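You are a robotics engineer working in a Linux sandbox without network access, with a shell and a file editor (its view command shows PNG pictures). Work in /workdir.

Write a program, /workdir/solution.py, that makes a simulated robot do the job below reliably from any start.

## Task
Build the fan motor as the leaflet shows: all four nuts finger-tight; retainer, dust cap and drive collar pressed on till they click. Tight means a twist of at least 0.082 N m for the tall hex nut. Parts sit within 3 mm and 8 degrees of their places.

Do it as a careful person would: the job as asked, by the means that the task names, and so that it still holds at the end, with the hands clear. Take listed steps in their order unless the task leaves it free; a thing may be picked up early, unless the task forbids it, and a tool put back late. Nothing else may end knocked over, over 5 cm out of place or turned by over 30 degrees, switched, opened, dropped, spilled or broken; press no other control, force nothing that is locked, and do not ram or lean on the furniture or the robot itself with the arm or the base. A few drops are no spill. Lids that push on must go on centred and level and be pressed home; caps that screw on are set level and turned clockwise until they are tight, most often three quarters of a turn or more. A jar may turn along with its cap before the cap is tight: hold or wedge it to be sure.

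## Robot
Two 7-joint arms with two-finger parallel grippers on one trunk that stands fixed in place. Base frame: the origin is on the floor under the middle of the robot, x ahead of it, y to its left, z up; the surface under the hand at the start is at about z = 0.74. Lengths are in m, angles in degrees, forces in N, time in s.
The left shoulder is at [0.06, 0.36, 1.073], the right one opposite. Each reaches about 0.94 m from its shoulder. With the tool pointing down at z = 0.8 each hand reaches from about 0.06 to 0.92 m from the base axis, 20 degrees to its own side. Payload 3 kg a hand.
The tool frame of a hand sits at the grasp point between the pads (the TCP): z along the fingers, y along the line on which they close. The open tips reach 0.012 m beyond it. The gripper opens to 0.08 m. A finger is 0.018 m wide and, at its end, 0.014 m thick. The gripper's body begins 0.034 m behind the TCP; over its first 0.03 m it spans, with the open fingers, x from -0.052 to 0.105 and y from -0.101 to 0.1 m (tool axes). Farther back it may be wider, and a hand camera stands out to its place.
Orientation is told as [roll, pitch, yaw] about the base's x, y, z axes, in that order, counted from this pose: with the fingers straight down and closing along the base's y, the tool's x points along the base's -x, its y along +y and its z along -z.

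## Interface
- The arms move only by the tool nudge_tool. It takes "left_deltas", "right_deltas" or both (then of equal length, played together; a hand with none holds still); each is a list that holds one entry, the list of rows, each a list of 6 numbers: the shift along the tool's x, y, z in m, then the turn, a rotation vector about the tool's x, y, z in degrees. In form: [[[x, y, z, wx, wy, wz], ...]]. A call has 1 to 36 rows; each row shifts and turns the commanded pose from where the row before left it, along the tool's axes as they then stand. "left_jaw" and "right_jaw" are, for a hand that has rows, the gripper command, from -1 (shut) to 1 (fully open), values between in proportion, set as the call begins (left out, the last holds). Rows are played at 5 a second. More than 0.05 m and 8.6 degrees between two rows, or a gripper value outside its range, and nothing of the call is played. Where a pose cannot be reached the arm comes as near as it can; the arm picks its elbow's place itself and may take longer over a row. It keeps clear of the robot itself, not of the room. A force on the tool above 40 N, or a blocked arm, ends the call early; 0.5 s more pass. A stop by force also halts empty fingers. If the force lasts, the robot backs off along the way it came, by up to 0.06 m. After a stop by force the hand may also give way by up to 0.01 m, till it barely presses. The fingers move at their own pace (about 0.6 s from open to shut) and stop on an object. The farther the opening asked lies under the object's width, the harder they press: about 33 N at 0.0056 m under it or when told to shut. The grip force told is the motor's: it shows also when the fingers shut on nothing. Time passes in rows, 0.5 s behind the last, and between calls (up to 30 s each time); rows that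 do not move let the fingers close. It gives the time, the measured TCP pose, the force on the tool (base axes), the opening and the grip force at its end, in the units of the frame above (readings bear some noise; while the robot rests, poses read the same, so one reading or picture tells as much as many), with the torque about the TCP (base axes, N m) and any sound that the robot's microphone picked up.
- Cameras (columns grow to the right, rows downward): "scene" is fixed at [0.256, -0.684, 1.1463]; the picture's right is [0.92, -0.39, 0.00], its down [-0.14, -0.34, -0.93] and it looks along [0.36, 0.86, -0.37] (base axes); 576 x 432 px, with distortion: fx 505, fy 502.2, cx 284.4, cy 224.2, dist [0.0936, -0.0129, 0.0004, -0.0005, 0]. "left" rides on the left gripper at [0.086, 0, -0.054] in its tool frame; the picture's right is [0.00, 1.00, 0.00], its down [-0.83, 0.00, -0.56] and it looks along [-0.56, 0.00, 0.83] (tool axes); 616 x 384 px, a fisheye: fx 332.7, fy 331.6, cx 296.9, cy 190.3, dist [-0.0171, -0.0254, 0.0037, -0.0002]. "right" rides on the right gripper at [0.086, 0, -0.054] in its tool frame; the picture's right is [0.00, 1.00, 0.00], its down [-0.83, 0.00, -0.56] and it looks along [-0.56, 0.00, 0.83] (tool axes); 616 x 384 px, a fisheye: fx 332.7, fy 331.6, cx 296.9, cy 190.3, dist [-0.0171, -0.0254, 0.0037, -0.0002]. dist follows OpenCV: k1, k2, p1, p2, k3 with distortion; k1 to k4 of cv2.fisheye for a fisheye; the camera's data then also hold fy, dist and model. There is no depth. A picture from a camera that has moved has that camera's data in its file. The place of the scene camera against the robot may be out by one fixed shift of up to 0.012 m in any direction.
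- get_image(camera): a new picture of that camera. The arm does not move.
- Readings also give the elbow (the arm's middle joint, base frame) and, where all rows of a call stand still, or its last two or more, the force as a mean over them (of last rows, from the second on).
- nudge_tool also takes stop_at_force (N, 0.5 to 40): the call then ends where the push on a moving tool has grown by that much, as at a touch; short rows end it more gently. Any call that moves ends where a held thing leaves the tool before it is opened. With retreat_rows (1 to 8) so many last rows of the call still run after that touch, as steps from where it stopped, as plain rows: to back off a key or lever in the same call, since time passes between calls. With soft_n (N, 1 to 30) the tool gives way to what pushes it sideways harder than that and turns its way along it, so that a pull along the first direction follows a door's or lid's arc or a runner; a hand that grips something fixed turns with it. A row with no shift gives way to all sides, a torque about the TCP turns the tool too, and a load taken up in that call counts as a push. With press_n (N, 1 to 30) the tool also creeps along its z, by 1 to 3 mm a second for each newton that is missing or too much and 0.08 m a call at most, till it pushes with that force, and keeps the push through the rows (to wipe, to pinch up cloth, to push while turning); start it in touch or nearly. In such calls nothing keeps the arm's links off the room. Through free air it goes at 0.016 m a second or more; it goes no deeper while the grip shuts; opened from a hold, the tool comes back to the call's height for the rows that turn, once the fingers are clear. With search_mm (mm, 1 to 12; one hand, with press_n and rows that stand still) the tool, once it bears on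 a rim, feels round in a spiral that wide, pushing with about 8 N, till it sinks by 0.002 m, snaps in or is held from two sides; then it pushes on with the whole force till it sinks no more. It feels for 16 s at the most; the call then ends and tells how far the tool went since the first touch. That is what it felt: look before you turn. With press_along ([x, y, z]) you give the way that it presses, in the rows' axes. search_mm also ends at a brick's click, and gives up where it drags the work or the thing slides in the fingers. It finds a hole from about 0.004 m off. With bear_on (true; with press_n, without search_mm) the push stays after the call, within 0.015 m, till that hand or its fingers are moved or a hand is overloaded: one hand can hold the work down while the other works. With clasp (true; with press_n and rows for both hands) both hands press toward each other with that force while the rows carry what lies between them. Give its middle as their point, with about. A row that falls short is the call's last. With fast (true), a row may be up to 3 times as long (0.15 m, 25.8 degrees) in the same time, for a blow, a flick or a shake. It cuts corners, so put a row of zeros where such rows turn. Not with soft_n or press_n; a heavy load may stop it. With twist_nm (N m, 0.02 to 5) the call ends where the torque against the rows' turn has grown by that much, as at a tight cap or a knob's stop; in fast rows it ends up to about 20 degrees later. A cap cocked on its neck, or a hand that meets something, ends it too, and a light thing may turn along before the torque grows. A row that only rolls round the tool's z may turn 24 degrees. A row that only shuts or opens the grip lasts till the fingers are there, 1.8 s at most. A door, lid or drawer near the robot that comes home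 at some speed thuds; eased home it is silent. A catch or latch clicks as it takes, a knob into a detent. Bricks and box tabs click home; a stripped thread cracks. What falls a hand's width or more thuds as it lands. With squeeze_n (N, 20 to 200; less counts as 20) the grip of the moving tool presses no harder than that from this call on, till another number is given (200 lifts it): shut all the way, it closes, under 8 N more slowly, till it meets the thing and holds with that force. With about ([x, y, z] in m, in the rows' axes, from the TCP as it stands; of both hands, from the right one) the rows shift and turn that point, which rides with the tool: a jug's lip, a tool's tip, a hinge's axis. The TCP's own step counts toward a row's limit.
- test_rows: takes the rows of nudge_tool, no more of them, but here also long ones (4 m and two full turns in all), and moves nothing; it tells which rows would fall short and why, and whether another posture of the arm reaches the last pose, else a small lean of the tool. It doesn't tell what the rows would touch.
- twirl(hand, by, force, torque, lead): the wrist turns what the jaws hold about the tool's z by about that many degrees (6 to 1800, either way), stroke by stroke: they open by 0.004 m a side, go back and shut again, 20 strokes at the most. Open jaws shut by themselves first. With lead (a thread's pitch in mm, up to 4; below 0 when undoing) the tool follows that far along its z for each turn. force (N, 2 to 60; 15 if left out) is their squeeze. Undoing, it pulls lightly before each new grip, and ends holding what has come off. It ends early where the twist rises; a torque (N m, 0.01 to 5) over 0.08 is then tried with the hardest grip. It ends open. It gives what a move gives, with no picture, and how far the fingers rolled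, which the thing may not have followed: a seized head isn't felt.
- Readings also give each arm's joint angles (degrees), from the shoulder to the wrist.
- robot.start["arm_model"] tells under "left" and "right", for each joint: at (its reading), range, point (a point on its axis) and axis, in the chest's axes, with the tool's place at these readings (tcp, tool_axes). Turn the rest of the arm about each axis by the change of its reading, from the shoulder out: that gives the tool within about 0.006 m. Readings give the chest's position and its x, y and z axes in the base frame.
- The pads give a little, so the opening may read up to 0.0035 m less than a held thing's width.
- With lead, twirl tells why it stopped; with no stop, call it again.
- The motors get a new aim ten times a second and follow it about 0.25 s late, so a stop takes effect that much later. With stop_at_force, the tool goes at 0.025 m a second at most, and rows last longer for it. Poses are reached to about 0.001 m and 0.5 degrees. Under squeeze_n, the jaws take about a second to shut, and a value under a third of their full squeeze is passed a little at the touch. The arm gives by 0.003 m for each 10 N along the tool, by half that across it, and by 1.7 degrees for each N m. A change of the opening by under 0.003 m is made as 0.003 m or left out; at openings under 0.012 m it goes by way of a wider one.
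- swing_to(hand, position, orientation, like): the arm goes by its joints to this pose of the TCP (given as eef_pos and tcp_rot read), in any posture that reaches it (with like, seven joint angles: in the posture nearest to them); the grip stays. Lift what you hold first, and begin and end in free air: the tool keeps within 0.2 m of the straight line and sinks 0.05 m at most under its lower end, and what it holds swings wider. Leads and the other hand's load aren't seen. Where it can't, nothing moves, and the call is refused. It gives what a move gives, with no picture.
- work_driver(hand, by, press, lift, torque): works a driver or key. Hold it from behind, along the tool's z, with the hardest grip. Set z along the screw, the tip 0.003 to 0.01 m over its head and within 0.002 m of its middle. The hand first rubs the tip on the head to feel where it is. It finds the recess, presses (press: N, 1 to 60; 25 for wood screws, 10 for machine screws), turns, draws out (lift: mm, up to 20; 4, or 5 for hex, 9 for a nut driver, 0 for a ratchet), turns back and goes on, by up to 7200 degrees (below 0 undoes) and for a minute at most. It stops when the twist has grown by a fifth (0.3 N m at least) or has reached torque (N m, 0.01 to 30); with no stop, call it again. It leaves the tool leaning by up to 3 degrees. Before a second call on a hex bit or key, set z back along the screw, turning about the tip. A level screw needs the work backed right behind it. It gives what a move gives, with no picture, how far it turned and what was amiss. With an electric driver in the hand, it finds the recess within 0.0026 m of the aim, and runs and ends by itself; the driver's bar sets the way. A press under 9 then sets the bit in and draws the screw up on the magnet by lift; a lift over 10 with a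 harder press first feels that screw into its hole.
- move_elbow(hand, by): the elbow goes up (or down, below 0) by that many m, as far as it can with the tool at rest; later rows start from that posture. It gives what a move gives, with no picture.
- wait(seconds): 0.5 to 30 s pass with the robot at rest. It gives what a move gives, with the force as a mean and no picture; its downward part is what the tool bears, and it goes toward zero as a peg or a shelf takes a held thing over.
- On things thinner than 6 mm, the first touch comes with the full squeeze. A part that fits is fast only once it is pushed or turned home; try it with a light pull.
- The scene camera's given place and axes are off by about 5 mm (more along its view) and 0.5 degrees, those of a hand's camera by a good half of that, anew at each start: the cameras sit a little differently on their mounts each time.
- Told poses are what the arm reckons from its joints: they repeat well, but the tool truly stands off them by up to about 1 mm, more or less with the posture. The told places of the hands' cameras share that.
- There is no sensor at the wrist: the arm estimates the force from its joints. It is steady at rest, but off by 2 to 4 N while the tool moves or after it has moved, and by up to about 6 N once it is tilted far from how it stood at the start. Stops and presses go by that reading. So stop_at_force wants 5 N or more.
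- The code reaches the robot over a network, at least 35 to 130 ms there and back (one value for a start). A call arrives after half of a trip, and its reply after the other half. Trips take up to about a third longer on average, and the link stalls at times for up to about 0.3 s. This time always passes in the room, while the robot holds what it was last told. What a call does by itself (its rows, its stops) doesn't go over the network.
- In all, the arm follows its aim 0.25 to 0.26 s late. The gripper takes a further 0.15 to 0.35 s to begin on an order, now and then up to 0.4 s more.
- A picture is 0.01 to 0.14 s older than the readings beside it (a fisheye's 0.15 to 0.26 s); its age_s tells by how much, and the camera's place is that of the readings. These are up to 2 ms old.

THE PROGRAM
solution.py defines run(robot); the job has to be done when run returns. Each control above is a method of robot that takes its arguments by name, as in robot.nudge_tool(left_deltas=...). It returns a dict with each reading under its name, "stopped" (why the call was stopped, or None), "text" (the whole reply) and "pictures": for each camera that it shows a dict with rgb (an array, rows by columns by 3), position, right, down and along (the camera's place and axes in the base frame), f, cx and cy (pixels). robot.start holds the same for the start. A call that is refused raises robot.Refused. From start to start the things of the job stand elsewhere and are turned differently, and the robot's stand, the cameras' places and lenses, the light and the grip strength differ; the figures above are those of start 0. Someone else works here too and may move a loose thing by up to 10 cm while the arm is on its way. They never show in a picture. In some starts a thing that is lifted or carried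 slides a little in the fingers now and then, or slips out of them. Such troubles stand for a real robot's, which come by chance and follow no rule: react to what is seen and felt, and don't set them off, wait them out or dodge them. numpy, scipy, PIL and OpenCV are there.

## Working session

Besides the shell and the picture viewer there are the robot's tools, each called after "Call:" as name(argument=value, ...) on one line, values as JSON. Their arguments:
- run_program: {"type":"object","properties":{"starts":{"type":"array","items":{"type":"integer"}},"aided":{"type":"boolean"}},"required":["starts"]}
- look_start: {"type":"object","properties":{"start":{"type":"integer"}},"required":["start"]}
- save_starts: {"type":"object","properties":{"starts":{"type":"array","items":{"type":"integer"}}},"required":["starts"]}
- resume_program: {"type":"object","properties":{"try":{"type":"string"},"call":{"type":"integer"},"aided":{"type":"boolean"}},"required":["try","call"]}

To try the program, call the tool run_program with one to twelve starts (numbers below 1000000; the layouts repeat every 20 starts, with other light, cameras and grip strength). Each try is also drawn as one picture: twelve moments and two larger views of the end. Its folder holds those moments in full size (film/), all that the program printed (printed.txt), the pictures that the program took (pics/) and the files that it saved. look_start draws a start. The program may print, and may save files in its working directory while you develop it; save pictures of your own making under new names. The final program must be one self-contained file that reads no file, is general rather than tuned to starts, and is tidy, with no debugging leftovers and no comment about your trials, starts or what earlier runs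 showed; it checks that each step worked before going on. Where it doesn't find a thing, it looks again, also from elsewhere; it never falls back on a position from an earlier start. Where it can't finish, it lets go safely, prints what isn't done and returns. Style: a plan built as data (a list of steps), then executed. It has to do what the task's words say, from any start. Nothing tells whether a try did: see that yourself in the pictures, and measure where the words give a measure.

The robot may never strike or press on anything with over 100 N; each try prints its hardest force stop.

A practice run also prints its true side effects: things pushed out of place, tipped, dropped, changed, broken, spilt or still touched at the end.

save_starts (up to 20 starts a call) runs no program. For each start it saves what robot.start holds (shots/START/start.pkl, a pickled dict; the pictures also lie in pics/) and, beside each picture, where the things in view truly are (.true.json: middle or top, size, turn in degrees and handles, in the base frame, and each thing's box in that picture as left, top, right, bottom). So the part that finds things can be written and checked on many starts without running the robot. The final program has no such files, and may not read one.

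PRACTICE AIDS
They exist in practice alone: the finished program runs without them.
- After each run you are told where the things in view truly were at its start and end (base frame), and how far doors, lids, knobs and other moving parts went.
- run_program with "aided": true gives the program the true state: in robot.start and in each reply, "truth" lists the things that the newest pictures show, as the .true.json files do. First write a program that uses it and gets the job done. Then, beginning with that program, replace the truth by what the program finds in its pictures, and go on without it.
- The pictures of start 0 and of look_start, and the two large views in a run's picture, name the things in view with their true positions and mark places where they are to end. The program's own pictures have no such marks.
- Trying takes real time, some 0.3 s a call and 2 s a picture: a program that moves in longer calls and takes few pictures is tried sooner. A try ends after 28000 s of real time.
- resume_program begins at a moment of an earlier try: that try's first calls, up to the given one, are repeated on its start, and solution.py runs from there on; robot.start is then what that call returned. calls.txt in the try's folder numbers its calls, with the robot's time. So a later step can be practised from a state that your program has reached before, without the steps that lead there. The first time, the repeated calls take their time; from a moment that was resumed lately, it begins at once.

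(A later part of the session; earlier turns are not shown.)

View /workdir/v/a.png

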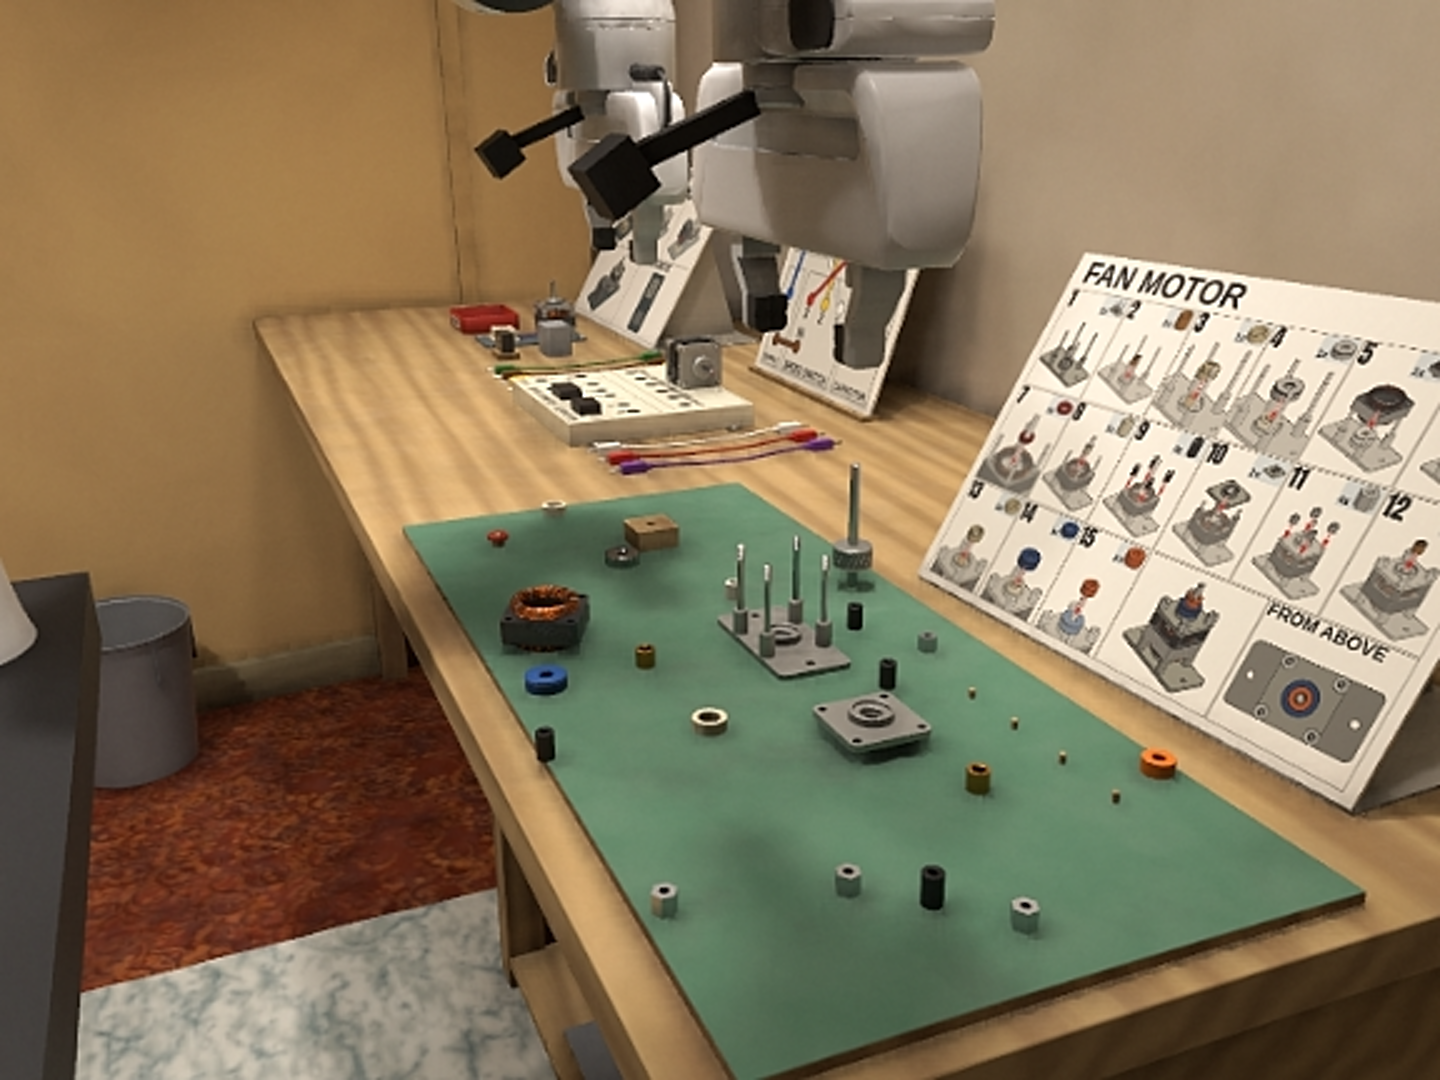

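View /workdir/v/b.png

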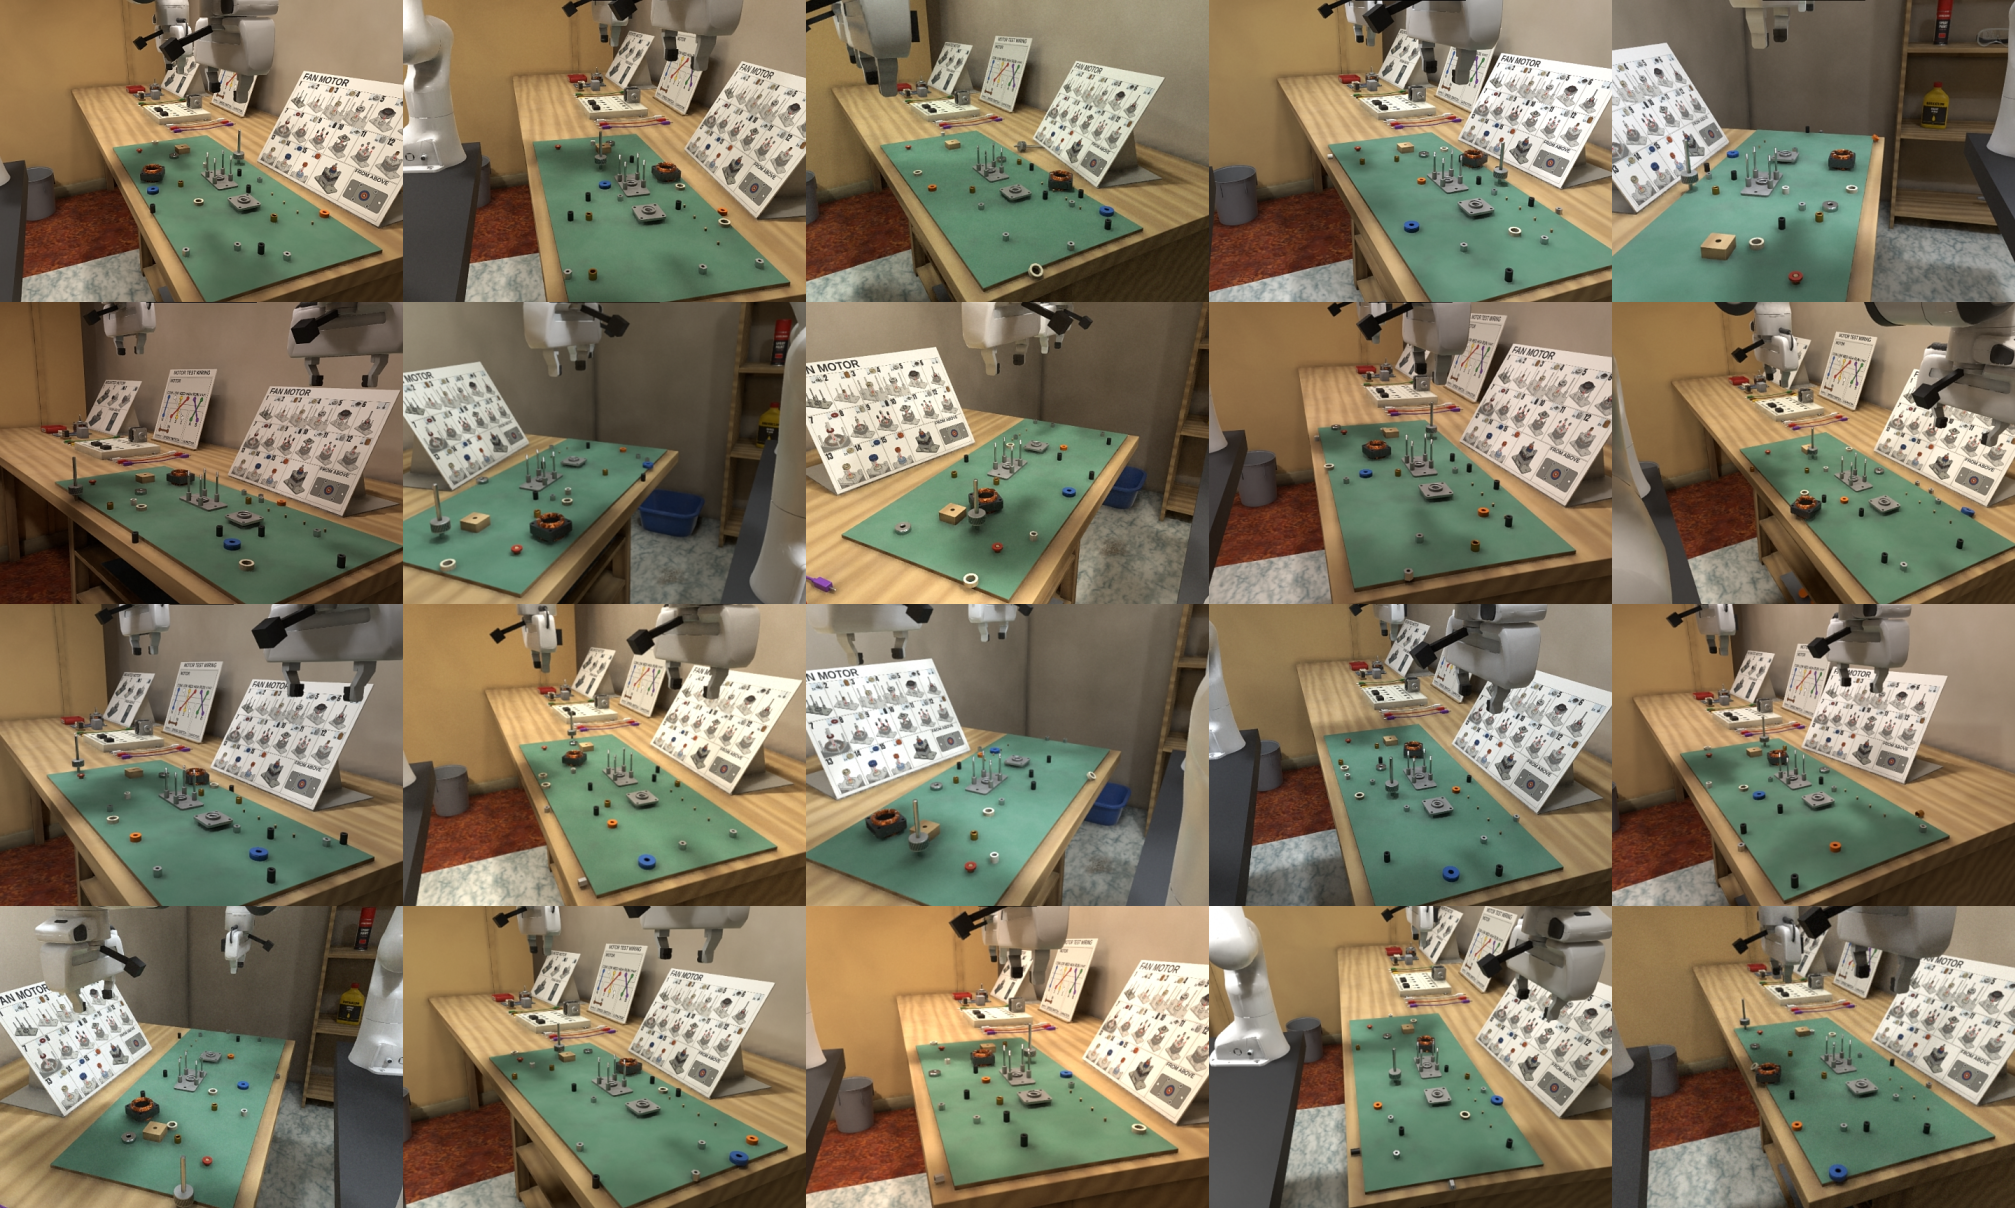

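```bash
cd /workdir; python3 -c "
import json,pickle
for i in range(20):
    seen={}
    for c in ['scene','right','left']:
        for t in json.load(open(f'shots/{i}/pics/000_{c}.true.json'))['things']:
            seen[(t['name'],tuple(t['centre']))]=t
    print('==',i,len(seen))
    print('; '.join(f\"{t['name'].split()[-1]} {t['centre'][0]:.2f},{t['centre'][1]:.2f},{t['foot_top_z'][0]:.3f}\"+(f\" TILT{t['tilt']}\" if t['tilt'] else '')+(f\" yaw{t['yaw']}\" if t['name'].split()[-1] in('stator','bell') else '') for t in seen.values()))
"
```

```text
== 0 16
bush 0.53,0.11,0.748; ring 0.57,0.47,0.748; bush 0.65,-0.13,0.748; ring 0.54,0.00,0.748; stator 0.48,0.18,0.748 yaw153.0; rotor 0.74,0.18,0.748; washer 0.50,0.40,0.755; spacer 0.64,0.20,0.748; bell 0.63,-0.05,0.756 yaw-90.0; sleeve 0.67,0.01,0.748; sleeve 0.43,0.01,0.748; sleeve 0.57,-0.22,0.748; sleeve 0.70,0.10,0.748; retainer 0.58,0.31,0.748; nut 0.60,-0.25,0.748; nut 0.53,-0.19,0.748
== 1 16
bush 0.40,-0.08,0.748; ring 0.65,0.01,0.748; bush 0.37,-0.26,0.748; ring 0.66,-0.17,0.748; stator 0.64,0.07,0.748 yaw-176.0; rotor 0.49,0.17,0.748; washer 0.40,0.35,0.755; spacer 0.51,0.36,0.748; bell 0.53,-0.10,0.756 yaw-90.0; sleeve 0.58,0.20,0.748; sleeve 0.60,-0.08,0.748; sleeve 0.37,-0.07,0.748; sleeve 0.42,0.00,0.748; retainer 0.56,0.35,0.748; nut 0.55,-0.29,0.748; nut 0.49,-0.02,0.748
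== 2 16
bush 0.79,-0.03,0.748; ring 0.51,0.04,0.748; bush 0.60,-0.13,0.748; ring 0.57,-0.45,0.739 TILT28; stator 0.80,-0.21,0.748 yaw140.0; rotor 0.89,0.07,0.726 TILT100; washer 0.55,0.25,0.755; spacer 0.69,0.34,0.748; bell 0.68,-0.20,0.756 yaw-90.0; sleeve 0.80,-0.09,0.748; sleeve 0.81,-0.28,0.748; sleeve 0.73,-0.25,0.748; sleeve 0.76,-0.41,0.748; retainer 0.76,0.01,0.748; nut 0.66,-0.43,0.748; nut 0.57,-0.34,0.748
== 3 16
bush 0.53,0.34,0.748; ring 0.78,0.36,0.748; bush 0.62,0.33,0.748; ring 0.70,-0.10,0.748; stator 0.81,0.23,0.748 yaw-155.0; rotor 0.80,0.10,0.748; washer 0.55,0.45,0.755; spacer 0.46,0.44,0.737 TILT90; bell 0.68,0.00,0.756 yaw-90.0; sleeve 0.84,0.17,0.740; sleeve 0.75,0.12,0.748; sleeve 0.80,-0.02,0.748; sleeve 0.61,-0.21,0.748; retainer 0.71,0.34,0.748; nut 0.58,-0.12,0.748; nut 0.84,-0.06,0.740
== 4 16
bush 0.71,0.06,0.748; ring 0.58,0.23,0.748; bush 0.49,0.13,0.748; ring 0.45,-0.00,0.748; stator 0.49,-0.14,0.748 yaw1.0; rotor 0.77,0.05,0.748; washer 0.50,0.30,0.755; spacer 0.58,0.03,0.748; bell 0.63,-0.15,0.756 yaw-90.0; sleeve 0.55,0.17,0.748; sleeve 0.79,-0.07,0.740; sleeve 0.62,-0.39,0.748; sleeve 0.71,-0.02,0.748; retainer 0.48,0.08,0.748; nut 0.62,-0.21,0.748; nut 0.76,-0.01,0.748
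== 5 16
bush 0.45,0.18,0.748; ring 0.50,0.14,0.748; bush 0.72,0.04,0.748; ring 0.50,-0.20,0.748; stator 0.69,0.28,0.748 yaw-80.0; rotor 0.42,0.31,0.740; washer 0.50,0.40,0.755; spacer 0.50,0.18,0.748; bell 0.63,-0.05,0.756 yaw-90.0; sleeve 0.54,-0.07,0.748; sleeve 0.62,-0.28,0.748; sleeve 0.41,0.01,0.740; sleeve 0.60,-0.12,0.748; retainer 0.56,0.25,0.748; nut 0.79,0.06,0.740; nut 0.76,0.09,0.748
== 6 16
bush 0.51,0.04,0.748; ring 0.57,0.53,0.748; bush 0.54,0.32,0.748; ring 0.52,0.24,0.748; stator 0.48,0.37,0.748 yaw-105.0; rotor 0.65,0.46,0.748; washer 0.50,0.45,0.755; spacer 0.54,0.19,0.748; bell 0.63,0.00,0.756 yaw-90.0; sleeve 0.66,-0.16,0.748; sleeve 0.59,0.24,0.748; sleeve 0.69,0.06,0.748; sleeve 0.41,0.03,0.740; retainer 0.77,0.21,0.748; nut 0.48,-0.12,0.748; nut 0.45,-0.10,0.748
== 7 16
bush 0.68,0.20,0.748; ring 0.45,0.49,0.748; bush 0.57,0.18,0.748; ring 0.65,-0.03,0.748; stator 0.54,0.29,0.748 yaw142.0; rotor 0.51,0.36,0.748; washer 0.45,0.40,0.755; spacer 0.41,0.34,0.748; bell 0.58,-0.05,0.756 yaw-90.0; sleeve 0.70,0.11,0.748; sleeve 0.39,0.06,0.748; sleeve 0.41,-0.18,0.748; sleeve 0.49,-0.01,0.748; retainer 0.63,0.43,0.748; nut 0.67,-0.26,0.748; nut 0.67,-0.10,0.748
== 8 16
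bush 0.53,0.01,0.748; ring 0.57,0.35,0.748; bush 0.57,-0.30,0.748; ring 0.38,0.10,0.748; stator 0.51,0.15,0.748 yaw-165.0; rotor 0.68,0.25,0.748; washer 0.45,0.35,0.755; spacer 0.37,0.34,0.740; bell 0.58,-0.10,0.756 yaw-90.0; sleeve 0.71,-0.11,0.748; sleeve 0.69,-0.01,0.748; sleeve 0.66,-0.25,0.748; sleeve 0.68,0.07,0.748; retainer 0.43,0.41,0.748; nut 0.50,-0.26,0.748; nut 0.45,-0.34,0.748
== 9 16
bush 0.41,0.32,0.740; ring 0.75,0.29,0.748; bush 0.55,0.21,0.748; ring 0.48,0.10,0.748; stator 0.45,0.02,0.748 yaw31.0; rotor 0.61,0.29,0.748; washer 0.50,0.40,0.755; spacer 0.60,0.19,0.748; bell 0.63,-0.05,0.756 yaw-90.0; sleeve 0.67,-0.24,0.748; sleeve 0.50,-0.21,0.748; sleeve 0.56,-0.05,0.748; sleeve 0.51,0.04,0.748; retainer 0.74,0.11,0.748; nut 0.79,0.01,0.740; nut 0.76,-0.10,0.748
== 10 16
bush 0.74,0.07,0.748; ring 0.76,0.20,0.748; bush 0.70,0.16,0.748; ring 0.47,0.11,0.748; stator 0.74,0.26,0.748 yaw-103.0; rotor 0.51,0.52,0.748; washer 0.50,0.45,0.755; spacer 0.54,0.23,0.748; bell 0.63,0.00,0.756 yaw-90.0; sleeve 0.78,0.16,0.740; sleeve 0.77,-0.18,0.748; sleeve 0.58,-0.22,0.748; sleeve 0.68,-0.11,0.748; retainer 0.69,0.35,0.748; nut 0.48,0.17,0.748; nut 0.64,-0.05,0.748
== 11 16
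bush 0.75,0.04,0.748; ring 0.44,0.16,0.748; bush 0.55,0.01,0.748; ring 0.44,0.22,0.748; stator 0.55,0.29,0.748 yaw-134.0; rotor 0.62,0.55,0.740; washer 0.50,0.45,0.755; spacer 0.53,0.22,0.748; bell 0.63,0.00,0.756 yaw-90.0; sleeve 0.75,0.14,0.748; sleeve 0.51,-0.02,0.748; sleeve 0.71,0.09,0.748; sleeve 0.54,0.10,0.748; retainer 0.60,0.47,0.748; nut 0.42,-0.20,0.737 TILT90; nut 0.61,-0.19,0.748
== 12 16
bush 0.44,0.22,0.748; ring 0.46,0.13,0.748; bush 0.61,0.03,0.748; ring 0.32,-0.16,0.738 TILT37; stator 0.60,0.27,0.748 yaw-112.0; rotor 0.50,0.30,0.748; washer 0.40,0.30,0.755; spacer 0.38,0.26,0.748; bell 0.53,-0.15,0.756 yaw-90.0; sleeve 0.42,-0.02,0.748; sleeve 0.46,-0.09,0.748; sleeve 0.65,-0.05,0.748; sleeve 0.45,-0.20,0.748; retainer 0.63,0.08,0.748; nut 0.46,0.08,0.748; nut 0.53,-0.38,0.748
== 13 16
bush 0.53,0.18,0.748; ring 0.42,-0.09,0.748; bush 0.40,0.10,0.748; ring 0.41,0.06,0.748; stator 0.62,0.10,0.748 yaw-111.0; rotor 0.49,-0.11,0.748; washer 0.45,0.25,0.755; spacer 0.40,0.01,0.748; bell 0.58,-0.20,0.756 yaw-90.0; sleeve 0.51,0.07,0.748; sleeve 0.42,-0.33,0.748; sleeve 0.60,-0.42,0.748; sleeve 0.70,-0.11,0.748; retainer 0.50,0.04,0.748; nut 0.46,-0.04,0.748; nut 0.51,-0.18,0.748
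== 14 16
bush 0.73,0.29,0.748; ring 0.51,0.43,0.748; bush 0.79,-0.25,0.737 TILT90; ring 0.51,0.06,0.748; stator 0.66,0.20,0.748 yaw-105.0; rotor 0.69,0.36,0.748; washer 0.50,0.35,0.755; spacer 0.44,0.12,0.748; bell 0.63,-0.10,0.756 yaw-90.0; sleeve 0.53,-0.10,0.748; sleeve 0.44,-0.13,0.748; sleeve 0.45,-0.32,0.748; sleeve 0.69,-0.01,0.748; retainer 0.74,0.06,0.748; nut 0.69,-0.06,0.748; nut 0.74,-0.30,0.748
== 15 16
bush 0.47,0.21,0.748; ring 0.50,0.16,0.748; bush 0.44,0.07,0.748; ring 0.46,-0.00,0.748; stator 0.59,0.14,0.748 yaw65.0; rotor 0.41,0.35,0.740; washer 0.40,0.25,0.755; spacer 0.37,0.07,0.748; bell 0.53,-0.20,0.756 yaw-90.0; sleeve 0.62,0.07,0.748; sleeve 0.69,-0.35,0.740; sleeve 0.61,-0.05,0.748; sleeve 0.48,-0.37,0.748; retainer 0.57,0.23,0.748; nut 0.53,-0.43,0.748; nut 0.32,-0.16,0.740
== 16 16
bush 0.55,0.24,0.748; ring 0.50,0.43,0.748; bush 0.44,0.22,0.748; ring 0.73,-0.04,0.748; stator 0.73,0.12,0.748 yaw-76.0; rotor 0.62,0.34,0.748; washer 0.50,0.35,0.755; spacer 0.51,0.28,0.748; bell 0.63,-0.10,0.756 yaw-90.0; sleeve 0.54,0.07,0.748; sleeve 0.75,-0.08,0.748; sleeve 0.42,-0.27,0.740; sleeve 0.74,0.02,0.748; retainer 0.72,0.33,0.748; nut 0.56,-0.01,0.748; nut 0.44,-0.18,0.748
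== 17 16
bush 0.64,0.34,0.748; ring 0.43,0.43,0.748; bush 0.51,-0.09,0.748; ring 0.70,-0.28,0.748; stator 0.53,0.18,0.748 yaw178.0; rotor 0.66,0.15,0.748; washer 0.45,0.35,0.755; spacer 0.45,0.21,0.748; bell 0.58,-0.10,0.756 yaw-90.0; sleeve 0.45,-0.04,0.748; sleeve 0.50,0.11,0.748; sleeve 0.50,-0.27,0.748; sleeve 0.50,-0.17,0.748; retainer 0.40,0.13,0.748; nut 0.45,-0.16,0.748; nut 0.68,-0.05,0.748
== 18 16
bush 0.63,0.07,0.748; ring 0.56,0.47,0.748; bush 0.35,0.30,0.748; ring 0.57,-0.08,0.748; stator 0.56,0.26,0.748 yaw77.0; rotor 0.43,0.09,0.748; washer 0.40,0.45,0.755; spacer 0.49,0.55,0.740; bell 0.53,0.00,0.756 yaw-90.0; sleeve 0.32,-0.14,0.738 TILT90; sleeve 0.63,-0.19,0.748; sleeve 0.59,0.12,0.748; sleeve 0.42,-0.11,0.748; retainer 0.45,0.37,0.748; nut 0.49,-0.25,0.737 TILT90; nut 0.40,-0.06,0.748
== 19 16
bush 0.57,0.09,0.748; ring 0.71,0.35,0.748; bush 0.54,0.25,0.748; ring 0.42,0.21,0.737 TILT40; stator 0.44,0.13,0.748 yaw-21.0; rotor 0.46,0.52,0.748; washer 0.50,0.45,0.755; spacer 0.66,0.39,0.748; bell 0.63,0.00,0.756 yaw-90.0; sleeve 0.47,0.02,0.748; sleeve 0.66,-0.19,0.748; sleeve 0.77,0.09,0.748; sleeve 0.56,-0.14,0.748; retainer 0.46,0.34,0.748; nut 0.79,-0.03,0.740; nut 0.71,0.17,0.748
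```

```bash
cd /workdir; cat > dev.py <<'EOF'
import numpy as np, cv2, json
from scipy.spatial.transform import Rotation as Rot
R0=np.diag([-1.,1.,-1.])
def rpy2R(r): return Rot.from_euler('xyz',r,degrees=True).as_matrix()@R0
def R2rpy(R): return Rot.from_matrix(R@R0.T).as_euler('xyz',degrees=True)
def loadcam(p):
    c=json.load(open(p.replace('.png','.json')))
    for k in ('position','right','down','along','dist'): c[k]=np.array(c[k],float)
    c['rgb']=cv2.imread(p)[:,:,::-1].copy()
    return c
def axes(c):
    A=np.array([c['right'],c['down'],c['along']],float)
    u,s,v=np.linalg.svd(A); return u@v
def project(c,P):
    P=np.asarray(P,float); q=(P-c['position'])@axes(c).T
    x,y,z=q[...,0],q[...,1],q[...,2]; d=c['dist']
    if c['model']=='fisheye':
        r=np.hypot(x,y)+1e-12; t=np.arctan2(r,z); t2=t*t
        s=t*(1+t2*(d[0]+t2*(d[1]+t2*(d[2]+t2*d[3]))))/r
        u,v=x*s,y*s
    else:
        x=x/z;y=y/z;r2=x*x+y*y;k=1+r2*(d[0]+r2*(d[1]+r2*d[4]))
        u=x*k+2*d[2]*x*y+d[3]*(r2+2*x*x); v=y*k+d[2]*(r2+2*y*y)+2*d[3]*x*y
    return np.stack([c['f']*u+c['cx'],c['fy']*v+c['cy']],-1)
def rays(c,uv):
    uv=np.asarray(uv,float); K=np.array([[c['f'],0,c['cx']],[0,c['fy'],c['cy']],[0,0,1]])
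    f=cv2.fisheye.undistortPoints if c['model']=='fisheye' else cv2.undistortPoints
    n=f(uv.reshape(-1,1,2),K,np.array(c['dist'],float)).reshape(-1,2)
    d=np.c_[n,np.ones(len(n))]@axes(c); d/=np.linalg.norm(d,axis=1)[:,None]
    return d.reshape(uv.shape[:-1]+(3,))
def onplane(c,uv,z):
    d=rays(c,uv); return c['position']+d*((z-c['position'][2])/d[...,2])[...,None]
class Bot:
    def __init__(s,robot):
        s.r=robot; s.last=robot.start
    def pose(s,h): return np.array(s.last[h+'_eef_pos']),rpy2R(s.last[h+'_tcp_rot'])
    def call(s,name,**k):
        s.last=getattr(s.r,name)(**k); return s.last
    def rows(s,h,p,R,step=0.04,turn=8,nmin=1):
        p0,Ra=s.pose(h); p=np.array(p,float)
        w=Rot.from_matrix(Ra.T@R).as_rotvec()
        n=int(max(nmin,np.ceil(np.linalg.norm(p-p0)/step),np.ceil(np.degrees(np.linalg.norm(w))/turn)))
        out=[]
        for i in range(n):
            Ri=Ra@Rot.from_rotvec(w*i/n).as_matrix()
            out.append([float(x) for x in np.r_[Ri.T@(p-p0)/n,np.degrees(w)/n]])
        return out
    def go(s,h,p,rpy,jaw=None,step=0.04,**k):
        R=rpy2R(rpy) if np.ndim(rpy)==1 else rpy
        rows=s.rows(h,p,R,step)
        if jaw is not None: k[h+'_jaw']=jaw
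        for i in range(0,len(rows),36):
            r=s.call('nudge_tool',**{h+'_deltas':[rows[i:i+36]]},**k)
        print(h,'t',r['t'],'at',r[h+'_eef_pos'],r[h+'_tcp_rot'],'want',np.round(p,4),'F',r[h+'_contact_force'],'open',r[h+'_opening'],r['stopped'])
        return r
    def pic(s,c): return s.r.get_image(camera=c)['pictures'][c]
EOF
python3 -c "
from dev import *
c=loadcam('shots/0/pics/000_scene.png')
print(onplane(c,[[368,231],[542,323]],0.74))
print(onplane(c,[[161,210],[295,193],[546,358]],0.748))
d=rays(c,[434,101]);print([c['position']+d*t for t in (1.0,1.05,1.1,1.15)])
"

```

```text
[[ 0.80354709  0.16184208  0.74      ]
 [ 0.84655681 -0.23659459  0.74      ]]
[[ 0.42050334  0.44106772  0.748     ]
 [ 0.75744302  0.43913872  0.748     ]
 [ 0.77285744 -0.30697365  0.748     ]]
[array([0.87732672, 0.08837117, 1.01440656]), array([0.90839306, 0.12698973, 1.00781189]), array([0.93945939, 0.16560829, 1.00121721]), array([0.97052573, 0.20422685, 0.99462254])]
```

```bash
cd /workdir; cat > solution.py <<'EOF'
import sys,os
sys.path.insert(0,'/workdir')
from dev import *
def run(robot):
    print(os.getcwd(), [m for m in dir(robot) if not m.startswith('_')])
    print(robot.start.get('truth'))
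    b=Bot(robot)
    b.go('left',[0.5,0.45,1.05],[0,0,0])
    R=rpy2R([0,-28,0])
    b.go('right',[0.62,-0.12,1.02],R)
    for cx,cz,ys in ((0.775,1.0,(-0.14,-0.03,0.08)),(0.735,0.92,(0.08,-0.03,-0.14))):
        for y in ys:
            r=b.go('right',np.array([cx,y,cz])-R@[0.086,0,-0.054],R)
            print(list(r.keys()),list(r['pictures'].keys()))
            b.pic('right')
    print(r['text'])
    b.go('right',[0.62,-0.12,1.02],R)
    b.go('right',[0.63,0.1,0.88],[0,0,0]); b.pic('right')
    b.go('right',[0.63,-0.05,0.85],[0,0,0]); b.pic('right')
    b.go('right',[0.75,-0.1,0.85],[0,0,0]); b.pic('right')
EOF
```

```text
(no output)
```

Call:
run_program(starts=[0], aided=true)

```text
start 0: the program ran to its end; ended at 20 s after 21 calls; force stops 0; side effects: none; picture: runs/003_start0/film.png
truly, at the start (base frame, m): bronze bush middle [0.531, 0.106, 0.755], turned -109.0 degrees; felt ring middle [0.57, 0.469, 0.752], turned 71.0 degrees; bronze bush middle [0.652, -0.132, 0.755], turned -32.0 degrees; felt ring middle [0.536, 0.0, 0.752], turned -35.0 degrees; wound stator middle [0.479, 0.18, 0.765], turned 153.0 degrees; motor rotor middle [0.742, 0.182, 0.801], turned 45.0 degrees; thrust washer middle [0.497, 0.4, 0.757], turned -90.0 degrees; shaft spacer middle [0.642, 0.199, 0.755], turned -176.0 degrees; front end bell middle [0.627, -0.05, 0.762], turned -90.0 degrees; stud sleeve middle [0.673, 0.007, 0.757], turned -103.0 degrees; stud sleeve middle [0.428, 0.006, 0.757], turned -77.0 degrees; stud sleeve middle [0.567, -0.216, 0.757], turned 98.0 degrees; stud sleeve middle [0.702, 0.105, 0.757], turned -39.0 degrees; bush retainer middle [0.585, 0.312, 0.753], turned 135.0 degrees; tall hex nut middle [0.599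, -0.249, 0.754], turned -146.0 degrees; tall hex nut middle [0.533, -0.19, 0.754], turned 160.0 degrees
truly, at the end (base frame, m): bronze bush middle [0.531, 0.106, 0.755], turned -109.0 degrees; felt ring middle [0.57, 0.469, 0.752], turned 71.0 degrees; bronze bush middle [0.652, -0.132, 0.755], turned -32.0 degrees; felt ring middle [0.536, 0.0, 0.752], turned -35.0 degrees; wound stator middle [0.479, 0.18, 0.765], turned 153.0 degrees; motor rotor middle [0.742, 0.182, 0.801], turned 45.0 degrees; thrust washer middle [0.497, 0.4, 0.757], turned -90.0 degrees; shaft spacer middle [0.642, 0.199, 0.755], turned -176.0 degrees; front end bell middle [0.627, -0.05, 0.762], turned -90.0 degrees; stud sleeve middle [0.673, 0.007, 0.757], turned -103.0 degrees; stud sleeve middle [0.428, 0.006, 0.757], turned -77.0 degrees; stud sleeve middle [0.567, -0.216, 0.757], turned 98.0 degrees; stud sleeve middle [0.702, 0.105, 0.757], turned -39.0 degrees; bush retainer middle [0.585, 0.312, 0.753], turned 135.0 degrees; tall hex nut middle [0.599, -0.249, 0.754], turned -146.0 degrees; tall hex nut middle [0.533, -0.19, 0.754], turned 160.0 degrees
, 'right hand out of reach, approached as far as the arm can', "right joints allow a turn about the tool's z of", 'chest position', 'chest axes', 'truth', 'pictures'] []
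right t 11.1 at [0.8359, -0.0294, 0.9128] [0.6, -28.0, 0.0] want [ 0.8363 -0.03    0.9127] F [2.0, -0.6, 0.4] open 0.0801 None
['stopped', 'text', 't', 'left_eef_pos', 'left_tcp_rot', 'left_contact_force', 'left_moment', 'left_opening', 'left_finger_force', 'left_joint angles', 'left_elbow', 'right_eef_pos', 'right_tcp_rot', 'right_contact_force', 'right_moment', 'right_opening', 'right_finger_force', 'right_joint angles', 'right_elbow', "right joints allow a turn about the tool's z of", 'chest position', 'chest axes', 'truth', 'pictures'] []
right t 12.4 at [0.8367, -0.1407, 0.9141] [-0.3, -28.0, 0.0] want [ 0.8363 -0.14    0.9127] F [0.9, 0.0, -0.1] open 0.0801 None
['stopped', 'text', 't', 'left_eef_pos', 'left_tcp_rot', 'left_contact_force', 'left_moment', 'left_opening', 'left_finger_force', 'left_joint angles', 'left_elbow', 'right_eef_pos', 'right_tcp_rot', 'right_contact_force', 'right_moment', 'right_opening', 'right_finger_force', 'right_joint angles', 'right_elbow', "right joints allow a turn about the tool's z of", 'chest position', 'chest axes', 'truth', 'pictures'] []
t: 12.4
left_eef_pos: [0.5003, 0.4496, 1.05]
left_tcp_rot: [0.0, 0.0, 0.0]
left_contact_force: [-2.1, -0.2, 0.1]
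left_moment: [0.03, -0.26, -0.25]
left_opening: 0.0801
left_finger_force: 0.1
left_joint angles: [-3.3, -15.6, -7.9, 138.8, -2.5, 56.7, -9.5]
left_elbow: [0.053, 0.3708, 1.399]
right_eef_pos: [0.8367, -0.1407, 0.9141]
right_tcp_rot: [-0.3, -28.0, 0.0]
right_contact_force: [0.9, 0.0, -0.1]
right_moment: [0.1, 0.14, -0.05]
right_opening: 0.0801
right_finger_force: 0.0
right_joint angles: [21.1, 46.0, -6.2, 82.7, -9.7, 25.1, 25.8]
right_elbow: [0.3281, -0.2661, 1.2341]
right joints allow a turn about the tool's z of: [120.0, -260.0]
chest position: [-0.0001, 0.0002, 1.073]
chest axes: [[1.0, 0.0, 0.0], [0.0, 1.0, 0.0], [0.0, 0.0, 1.0]]
right t 14.8 at [0.62, -0.1196, 1.0194] [-0.1, -28.0, -0.1] want [ 0.62 -0.12  1.02] F [1.3, -1.7, -0.3] open 0.0801 None
right t 16.9 at [0.6304, 0.0997, 0.8804] [-0.1, 0.1, -0.1] want [0.63 0.1  0.88] F [0.5, -3.3, 0.3] open 0.0801 None
right t 18.5 at [0.6299, -0.0492, 0.8495] [0.3, 0.0, 0.0] want [ 0.63 -0.05  0.85] F [0.7, -1.0, 1.0] open 0.0801 None
right t 20.1 at [0.7499, -0.1, 0.8511] [-0.2, -0.1, 0.0] want [ 0.75 -0.1   0.85] F [-2.3, -2.1, 1.0] open 0.0801 None
```

```bash
cd /workdir; ls -R runs/003_start0 | head -60; head -c 1500 runs/003_start0/printed.txt; cat runs/003_start0/calls.txt | cut -c1-200; grep -a "^right t" runs/003_start0/printed.txt
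```

```text
runs/003_start0:
calls.txt
film
film.png
pics
printed.txt
solution.py

runs/003_start0/film:
00_0s.png
01_0s.png
02_5s.png
03_5s.png
04_5s.png
05_11s.png
06_11s.png
07_17s.png
08_17s.png
09_17s.png
10_20s.png
11_20s.png

runs/003_start0/pics:
000_left.json
000_left.png
000_right.json
000_right.png
000_scene.json
000_scene.png
005_right.json
005_right.png
007_right.json
007_right.png
009_right.json
009_right.png
011_right.json
011_right.png
014_right.json
014_right.png
016_right.json
016_right.png
020_right.json
020_right.png
022_right.json
022_right.png
024_right.json
024_right.png
/workdir/runs/003_start0 ['Refused', 'start']
[{'name': 'bronze bush', 'centre': [0.531, 0.106, 0.755], 'size': [0.014, 0.014, 0.014], 'yaw': -109.0, 'tilt': 0, 'foot_top_z': [0.748, 0.762]}, {'name': 'felt ring', 'centre': [0.57, 0.469, 0.752], 'size': [0.023, 0.023, 0.009], 'yaw': 71.0, 'tilt': 0, 'foot_top_z': [0.748, 0.757]}, {'name': 'bronze bush', 'centre': [0.652, -0.132, 0.755], 'size': [0.014, 0.014, 0.014], 'yaw': -32.0, 'tilt': 0, 'foot_top_z': [0.748, 0.762]}, {'name': 'felt ring', 'centre': [0.536, 0.0, 0.752], 'size': [0.023, 0.023, 0.009], 'yaw': -35.0, 'tilt': 0, 'foot_top_z': [0.748, 0.757]}, {'name': 'wound stator', 'centre': [0.479, 0.18, 0.765], 'size': [0.058, 0.058, 0.034], 'yaw': 153.0, 'tilt': 0, 'foot_top_z': [0.748, 0.782]}, {'name': 'motor rotor', 'centre': [0.742, 0.182, 0.801], 'size': [0.033, 0.033, 0.107], 'yaw': 45.0, 'tilt': 0, 'foot_top_z': [0.748, 0.855]}, {'name': 'thrust washer', 'centre': [0.497, 0.4, 0.757], 'size': [0.019, 0.019, 0.004], 'yaw': -90.0, 'tilt': 0, 'foot_top_z': [0.755, 0.759]}, {'name': 'shaft spacer', 'centre': [0.642, 0.199, 0.755], 'size': [0.014, 0.014, 0.014], 'yaw': -176.0, 'tilt': 0, 'foot_top_z': [0.748, 0.761]}, {'name':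 'front end bell', 'centre': [0.627, -0.05, 0.762], 'size': [0.058, 0.058, 0.012], 'yaw': -90.0, 'tilt': 0, 'foot_top_z': [0.756, 0.767]}, {'name': 'stud sleeve', 'centre': [0.673, 0.007, 0.757], 'size': [0.012, 0.012, 0.019], 'yaw': -103.0, 'tilt': 0, 'foot_top_z': [0.748, 0.767]}, {'name': 'stud1 1.6 s nudge_tool
2 3.1 s nudge_tool
3 5.1 s nudge_tool
4 5.3 s get_image
5 6.5 s nudge_tool
6 6.9 s get_image
7 8.0 s nudge_tool
8 8.1 s get_image
9 9.5 s nudge_tool
10 9.7 s get_image
11 11.1 s nudge_tool
12 11.2 s get_image
13 12.4 s nudge_tool
14 12.6 s get_image
15 14.8 s nudge_tool
16 16.9 s nudge_tool
17 17.0 s get_image
18 18.5 s nudge_tool
19 18.6 s get_image
20 20.1 s nudge_tool
21 20.2 s get_image
right t 3.1 at [0.6197, -0.1193, 1.0204] [-0.1, -27.8, 0.0] want [ 0.62 -0.12  1.02] F [-0.5, -1.7, -0.9] open 0.0801 None
right t 5.1 at [0.8765, -0.1406, 0.9934] [0.1, -27.9, 0.1] want [ 0.8763 -0.14    0.9927] F [-0.4, -0.9, -0.4] open 0.0801 None
right t 6.5 at [0.8769, -0.03, 0.9933] [0.0, -28.1, 0.0] want [ 0.8763 -0.03    0.9927] F [1.6, -3.0, -0.9] open 0.0801 None
right t 8.0 at [0.8751, -0.014, 0.9922] [0.2, -28.3, -0.4] want [0.8763 0.08   0.9927] F [0.7, -1.1, 0.1] open 0.0801 None
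right t 9.5 at [0.8495, 0.0393, 0.945] [-0.3, -28.1, 0.3] want [0.8363 0.08   0.9127] F [1.0, -2.3, 1.0] open 0.0801 None
right t 11.1 at [0.8359, -0.0294, 0.9128] [0.6, -28.0, 0.0] want [ 0.8363 -0.03    0.9127] F [2.0, -0.6, 0.4] open 0.0801 None
right t 12.4 at [0.8367, -0.1407, 0.9141] [-0.3, -28.0, 0.0] want [ 0.8363 -0.14    0.9127] F [0.9, 0.0, -0.1] open 0.0801 None
right t 14.8 at [0.62, -0.1196, 1.0194] [-0.1, -28.0, -0.1] want [ 0.62 -0.12  1.02] F [1.3, -1.7, -0.3] open 0.0801 None
right t 16.9 at [0.6304, 0.0997, 0.8804] [-0.1, 0.1, -0.1] want [0.63 0.1  0.88] F [0.5, -3.3, 0.3] open 0.0801 None
right t 18.5 at [0.6299, -0.0492, 0.8495] [0.3, 0.0, 0.0] want [ 0.63 -0.05  0.85] F [0.7, -1.0, 1.0] open 0.0801 None
right t 20.1 at [0.7499, -0.1, 0.8511] [-0.2, -0.1, 0.0] want [ 0.75 -0.1   0.85] F [-2.3, -2.1, 1.0] open 0.0801 None
```

```bash
cd /workdir; python3 -c "
import cv2,numpy as np
p='runs/003_start0/pics/'
ims=[cv2.imread(p+f'{n}_right.png')[::-1,::-1] for n in ('009','007','005','011','014','016')]
im=np.vstack([np.hstack(ims[:3]),np.hstack(ims[3:])])
cv2.imwrite('v/a.png',im)
"
```

```text
(no output)
```

View /workdir/v/a.png

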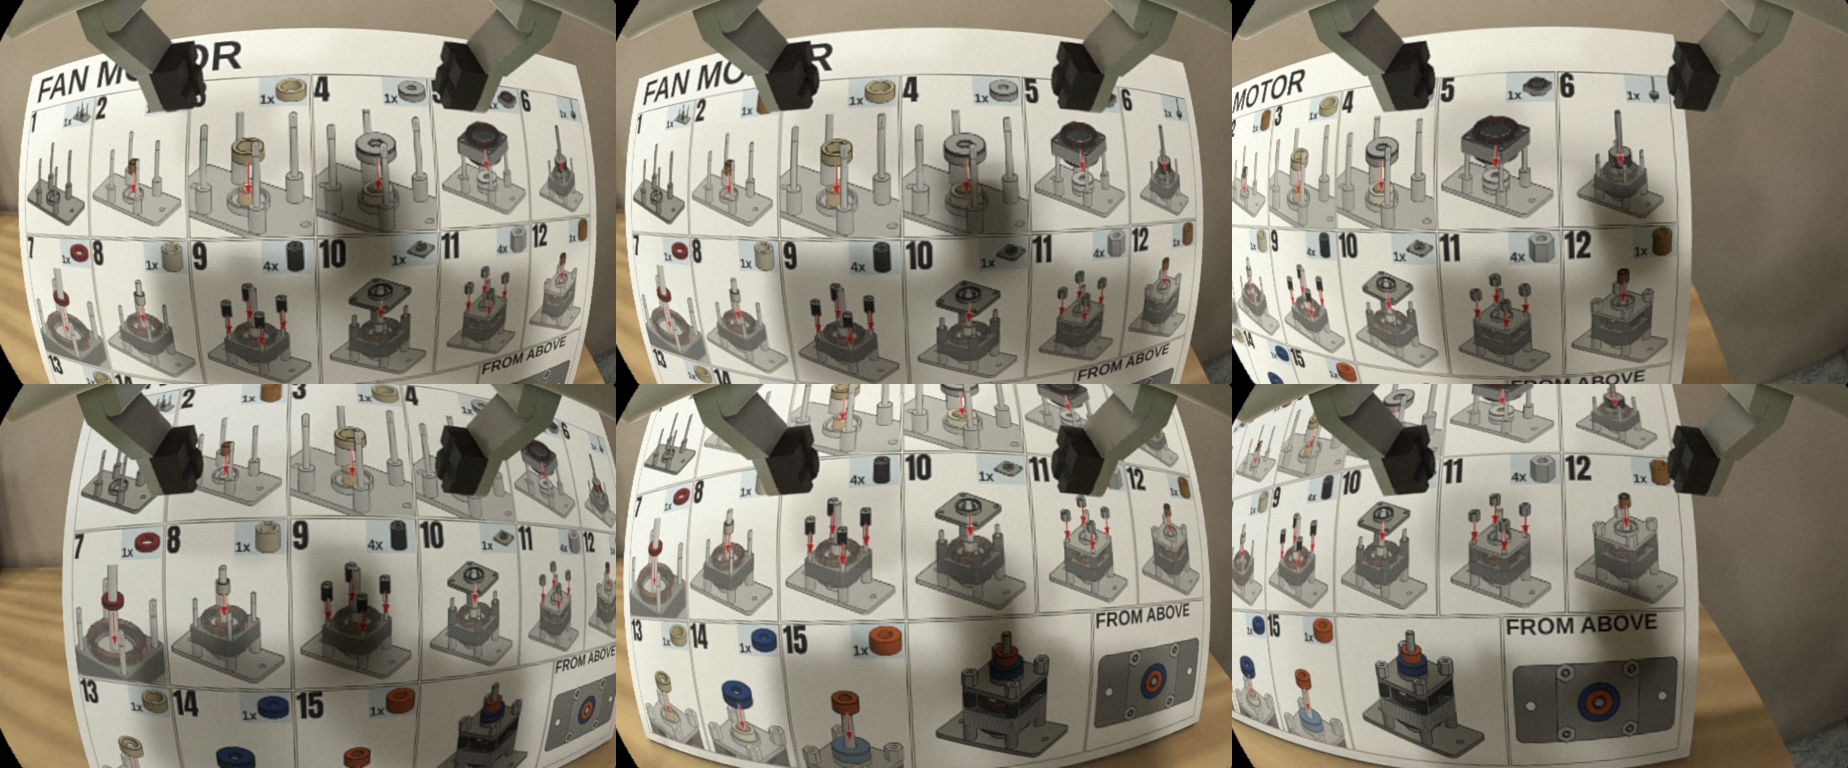

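```bash
cd /workdir; python3 -c "
import cv2,numpy as np
p='runs/003_start0/pics/'
ims=[cv2.resize(cv2.imread(p+f'{n}_right.png')[::-1,::-1],None,fx=1.6,fy=1.6,interpolation=cv2.INTER_CUBIC) for n in ('020','022','024','014')]
im=np.vstack([np.hstack(ims[:2]),np.hstack(ims[2:])])
cv2.imwrite('v/a.png',im)
"
```

```text
(no output)
```

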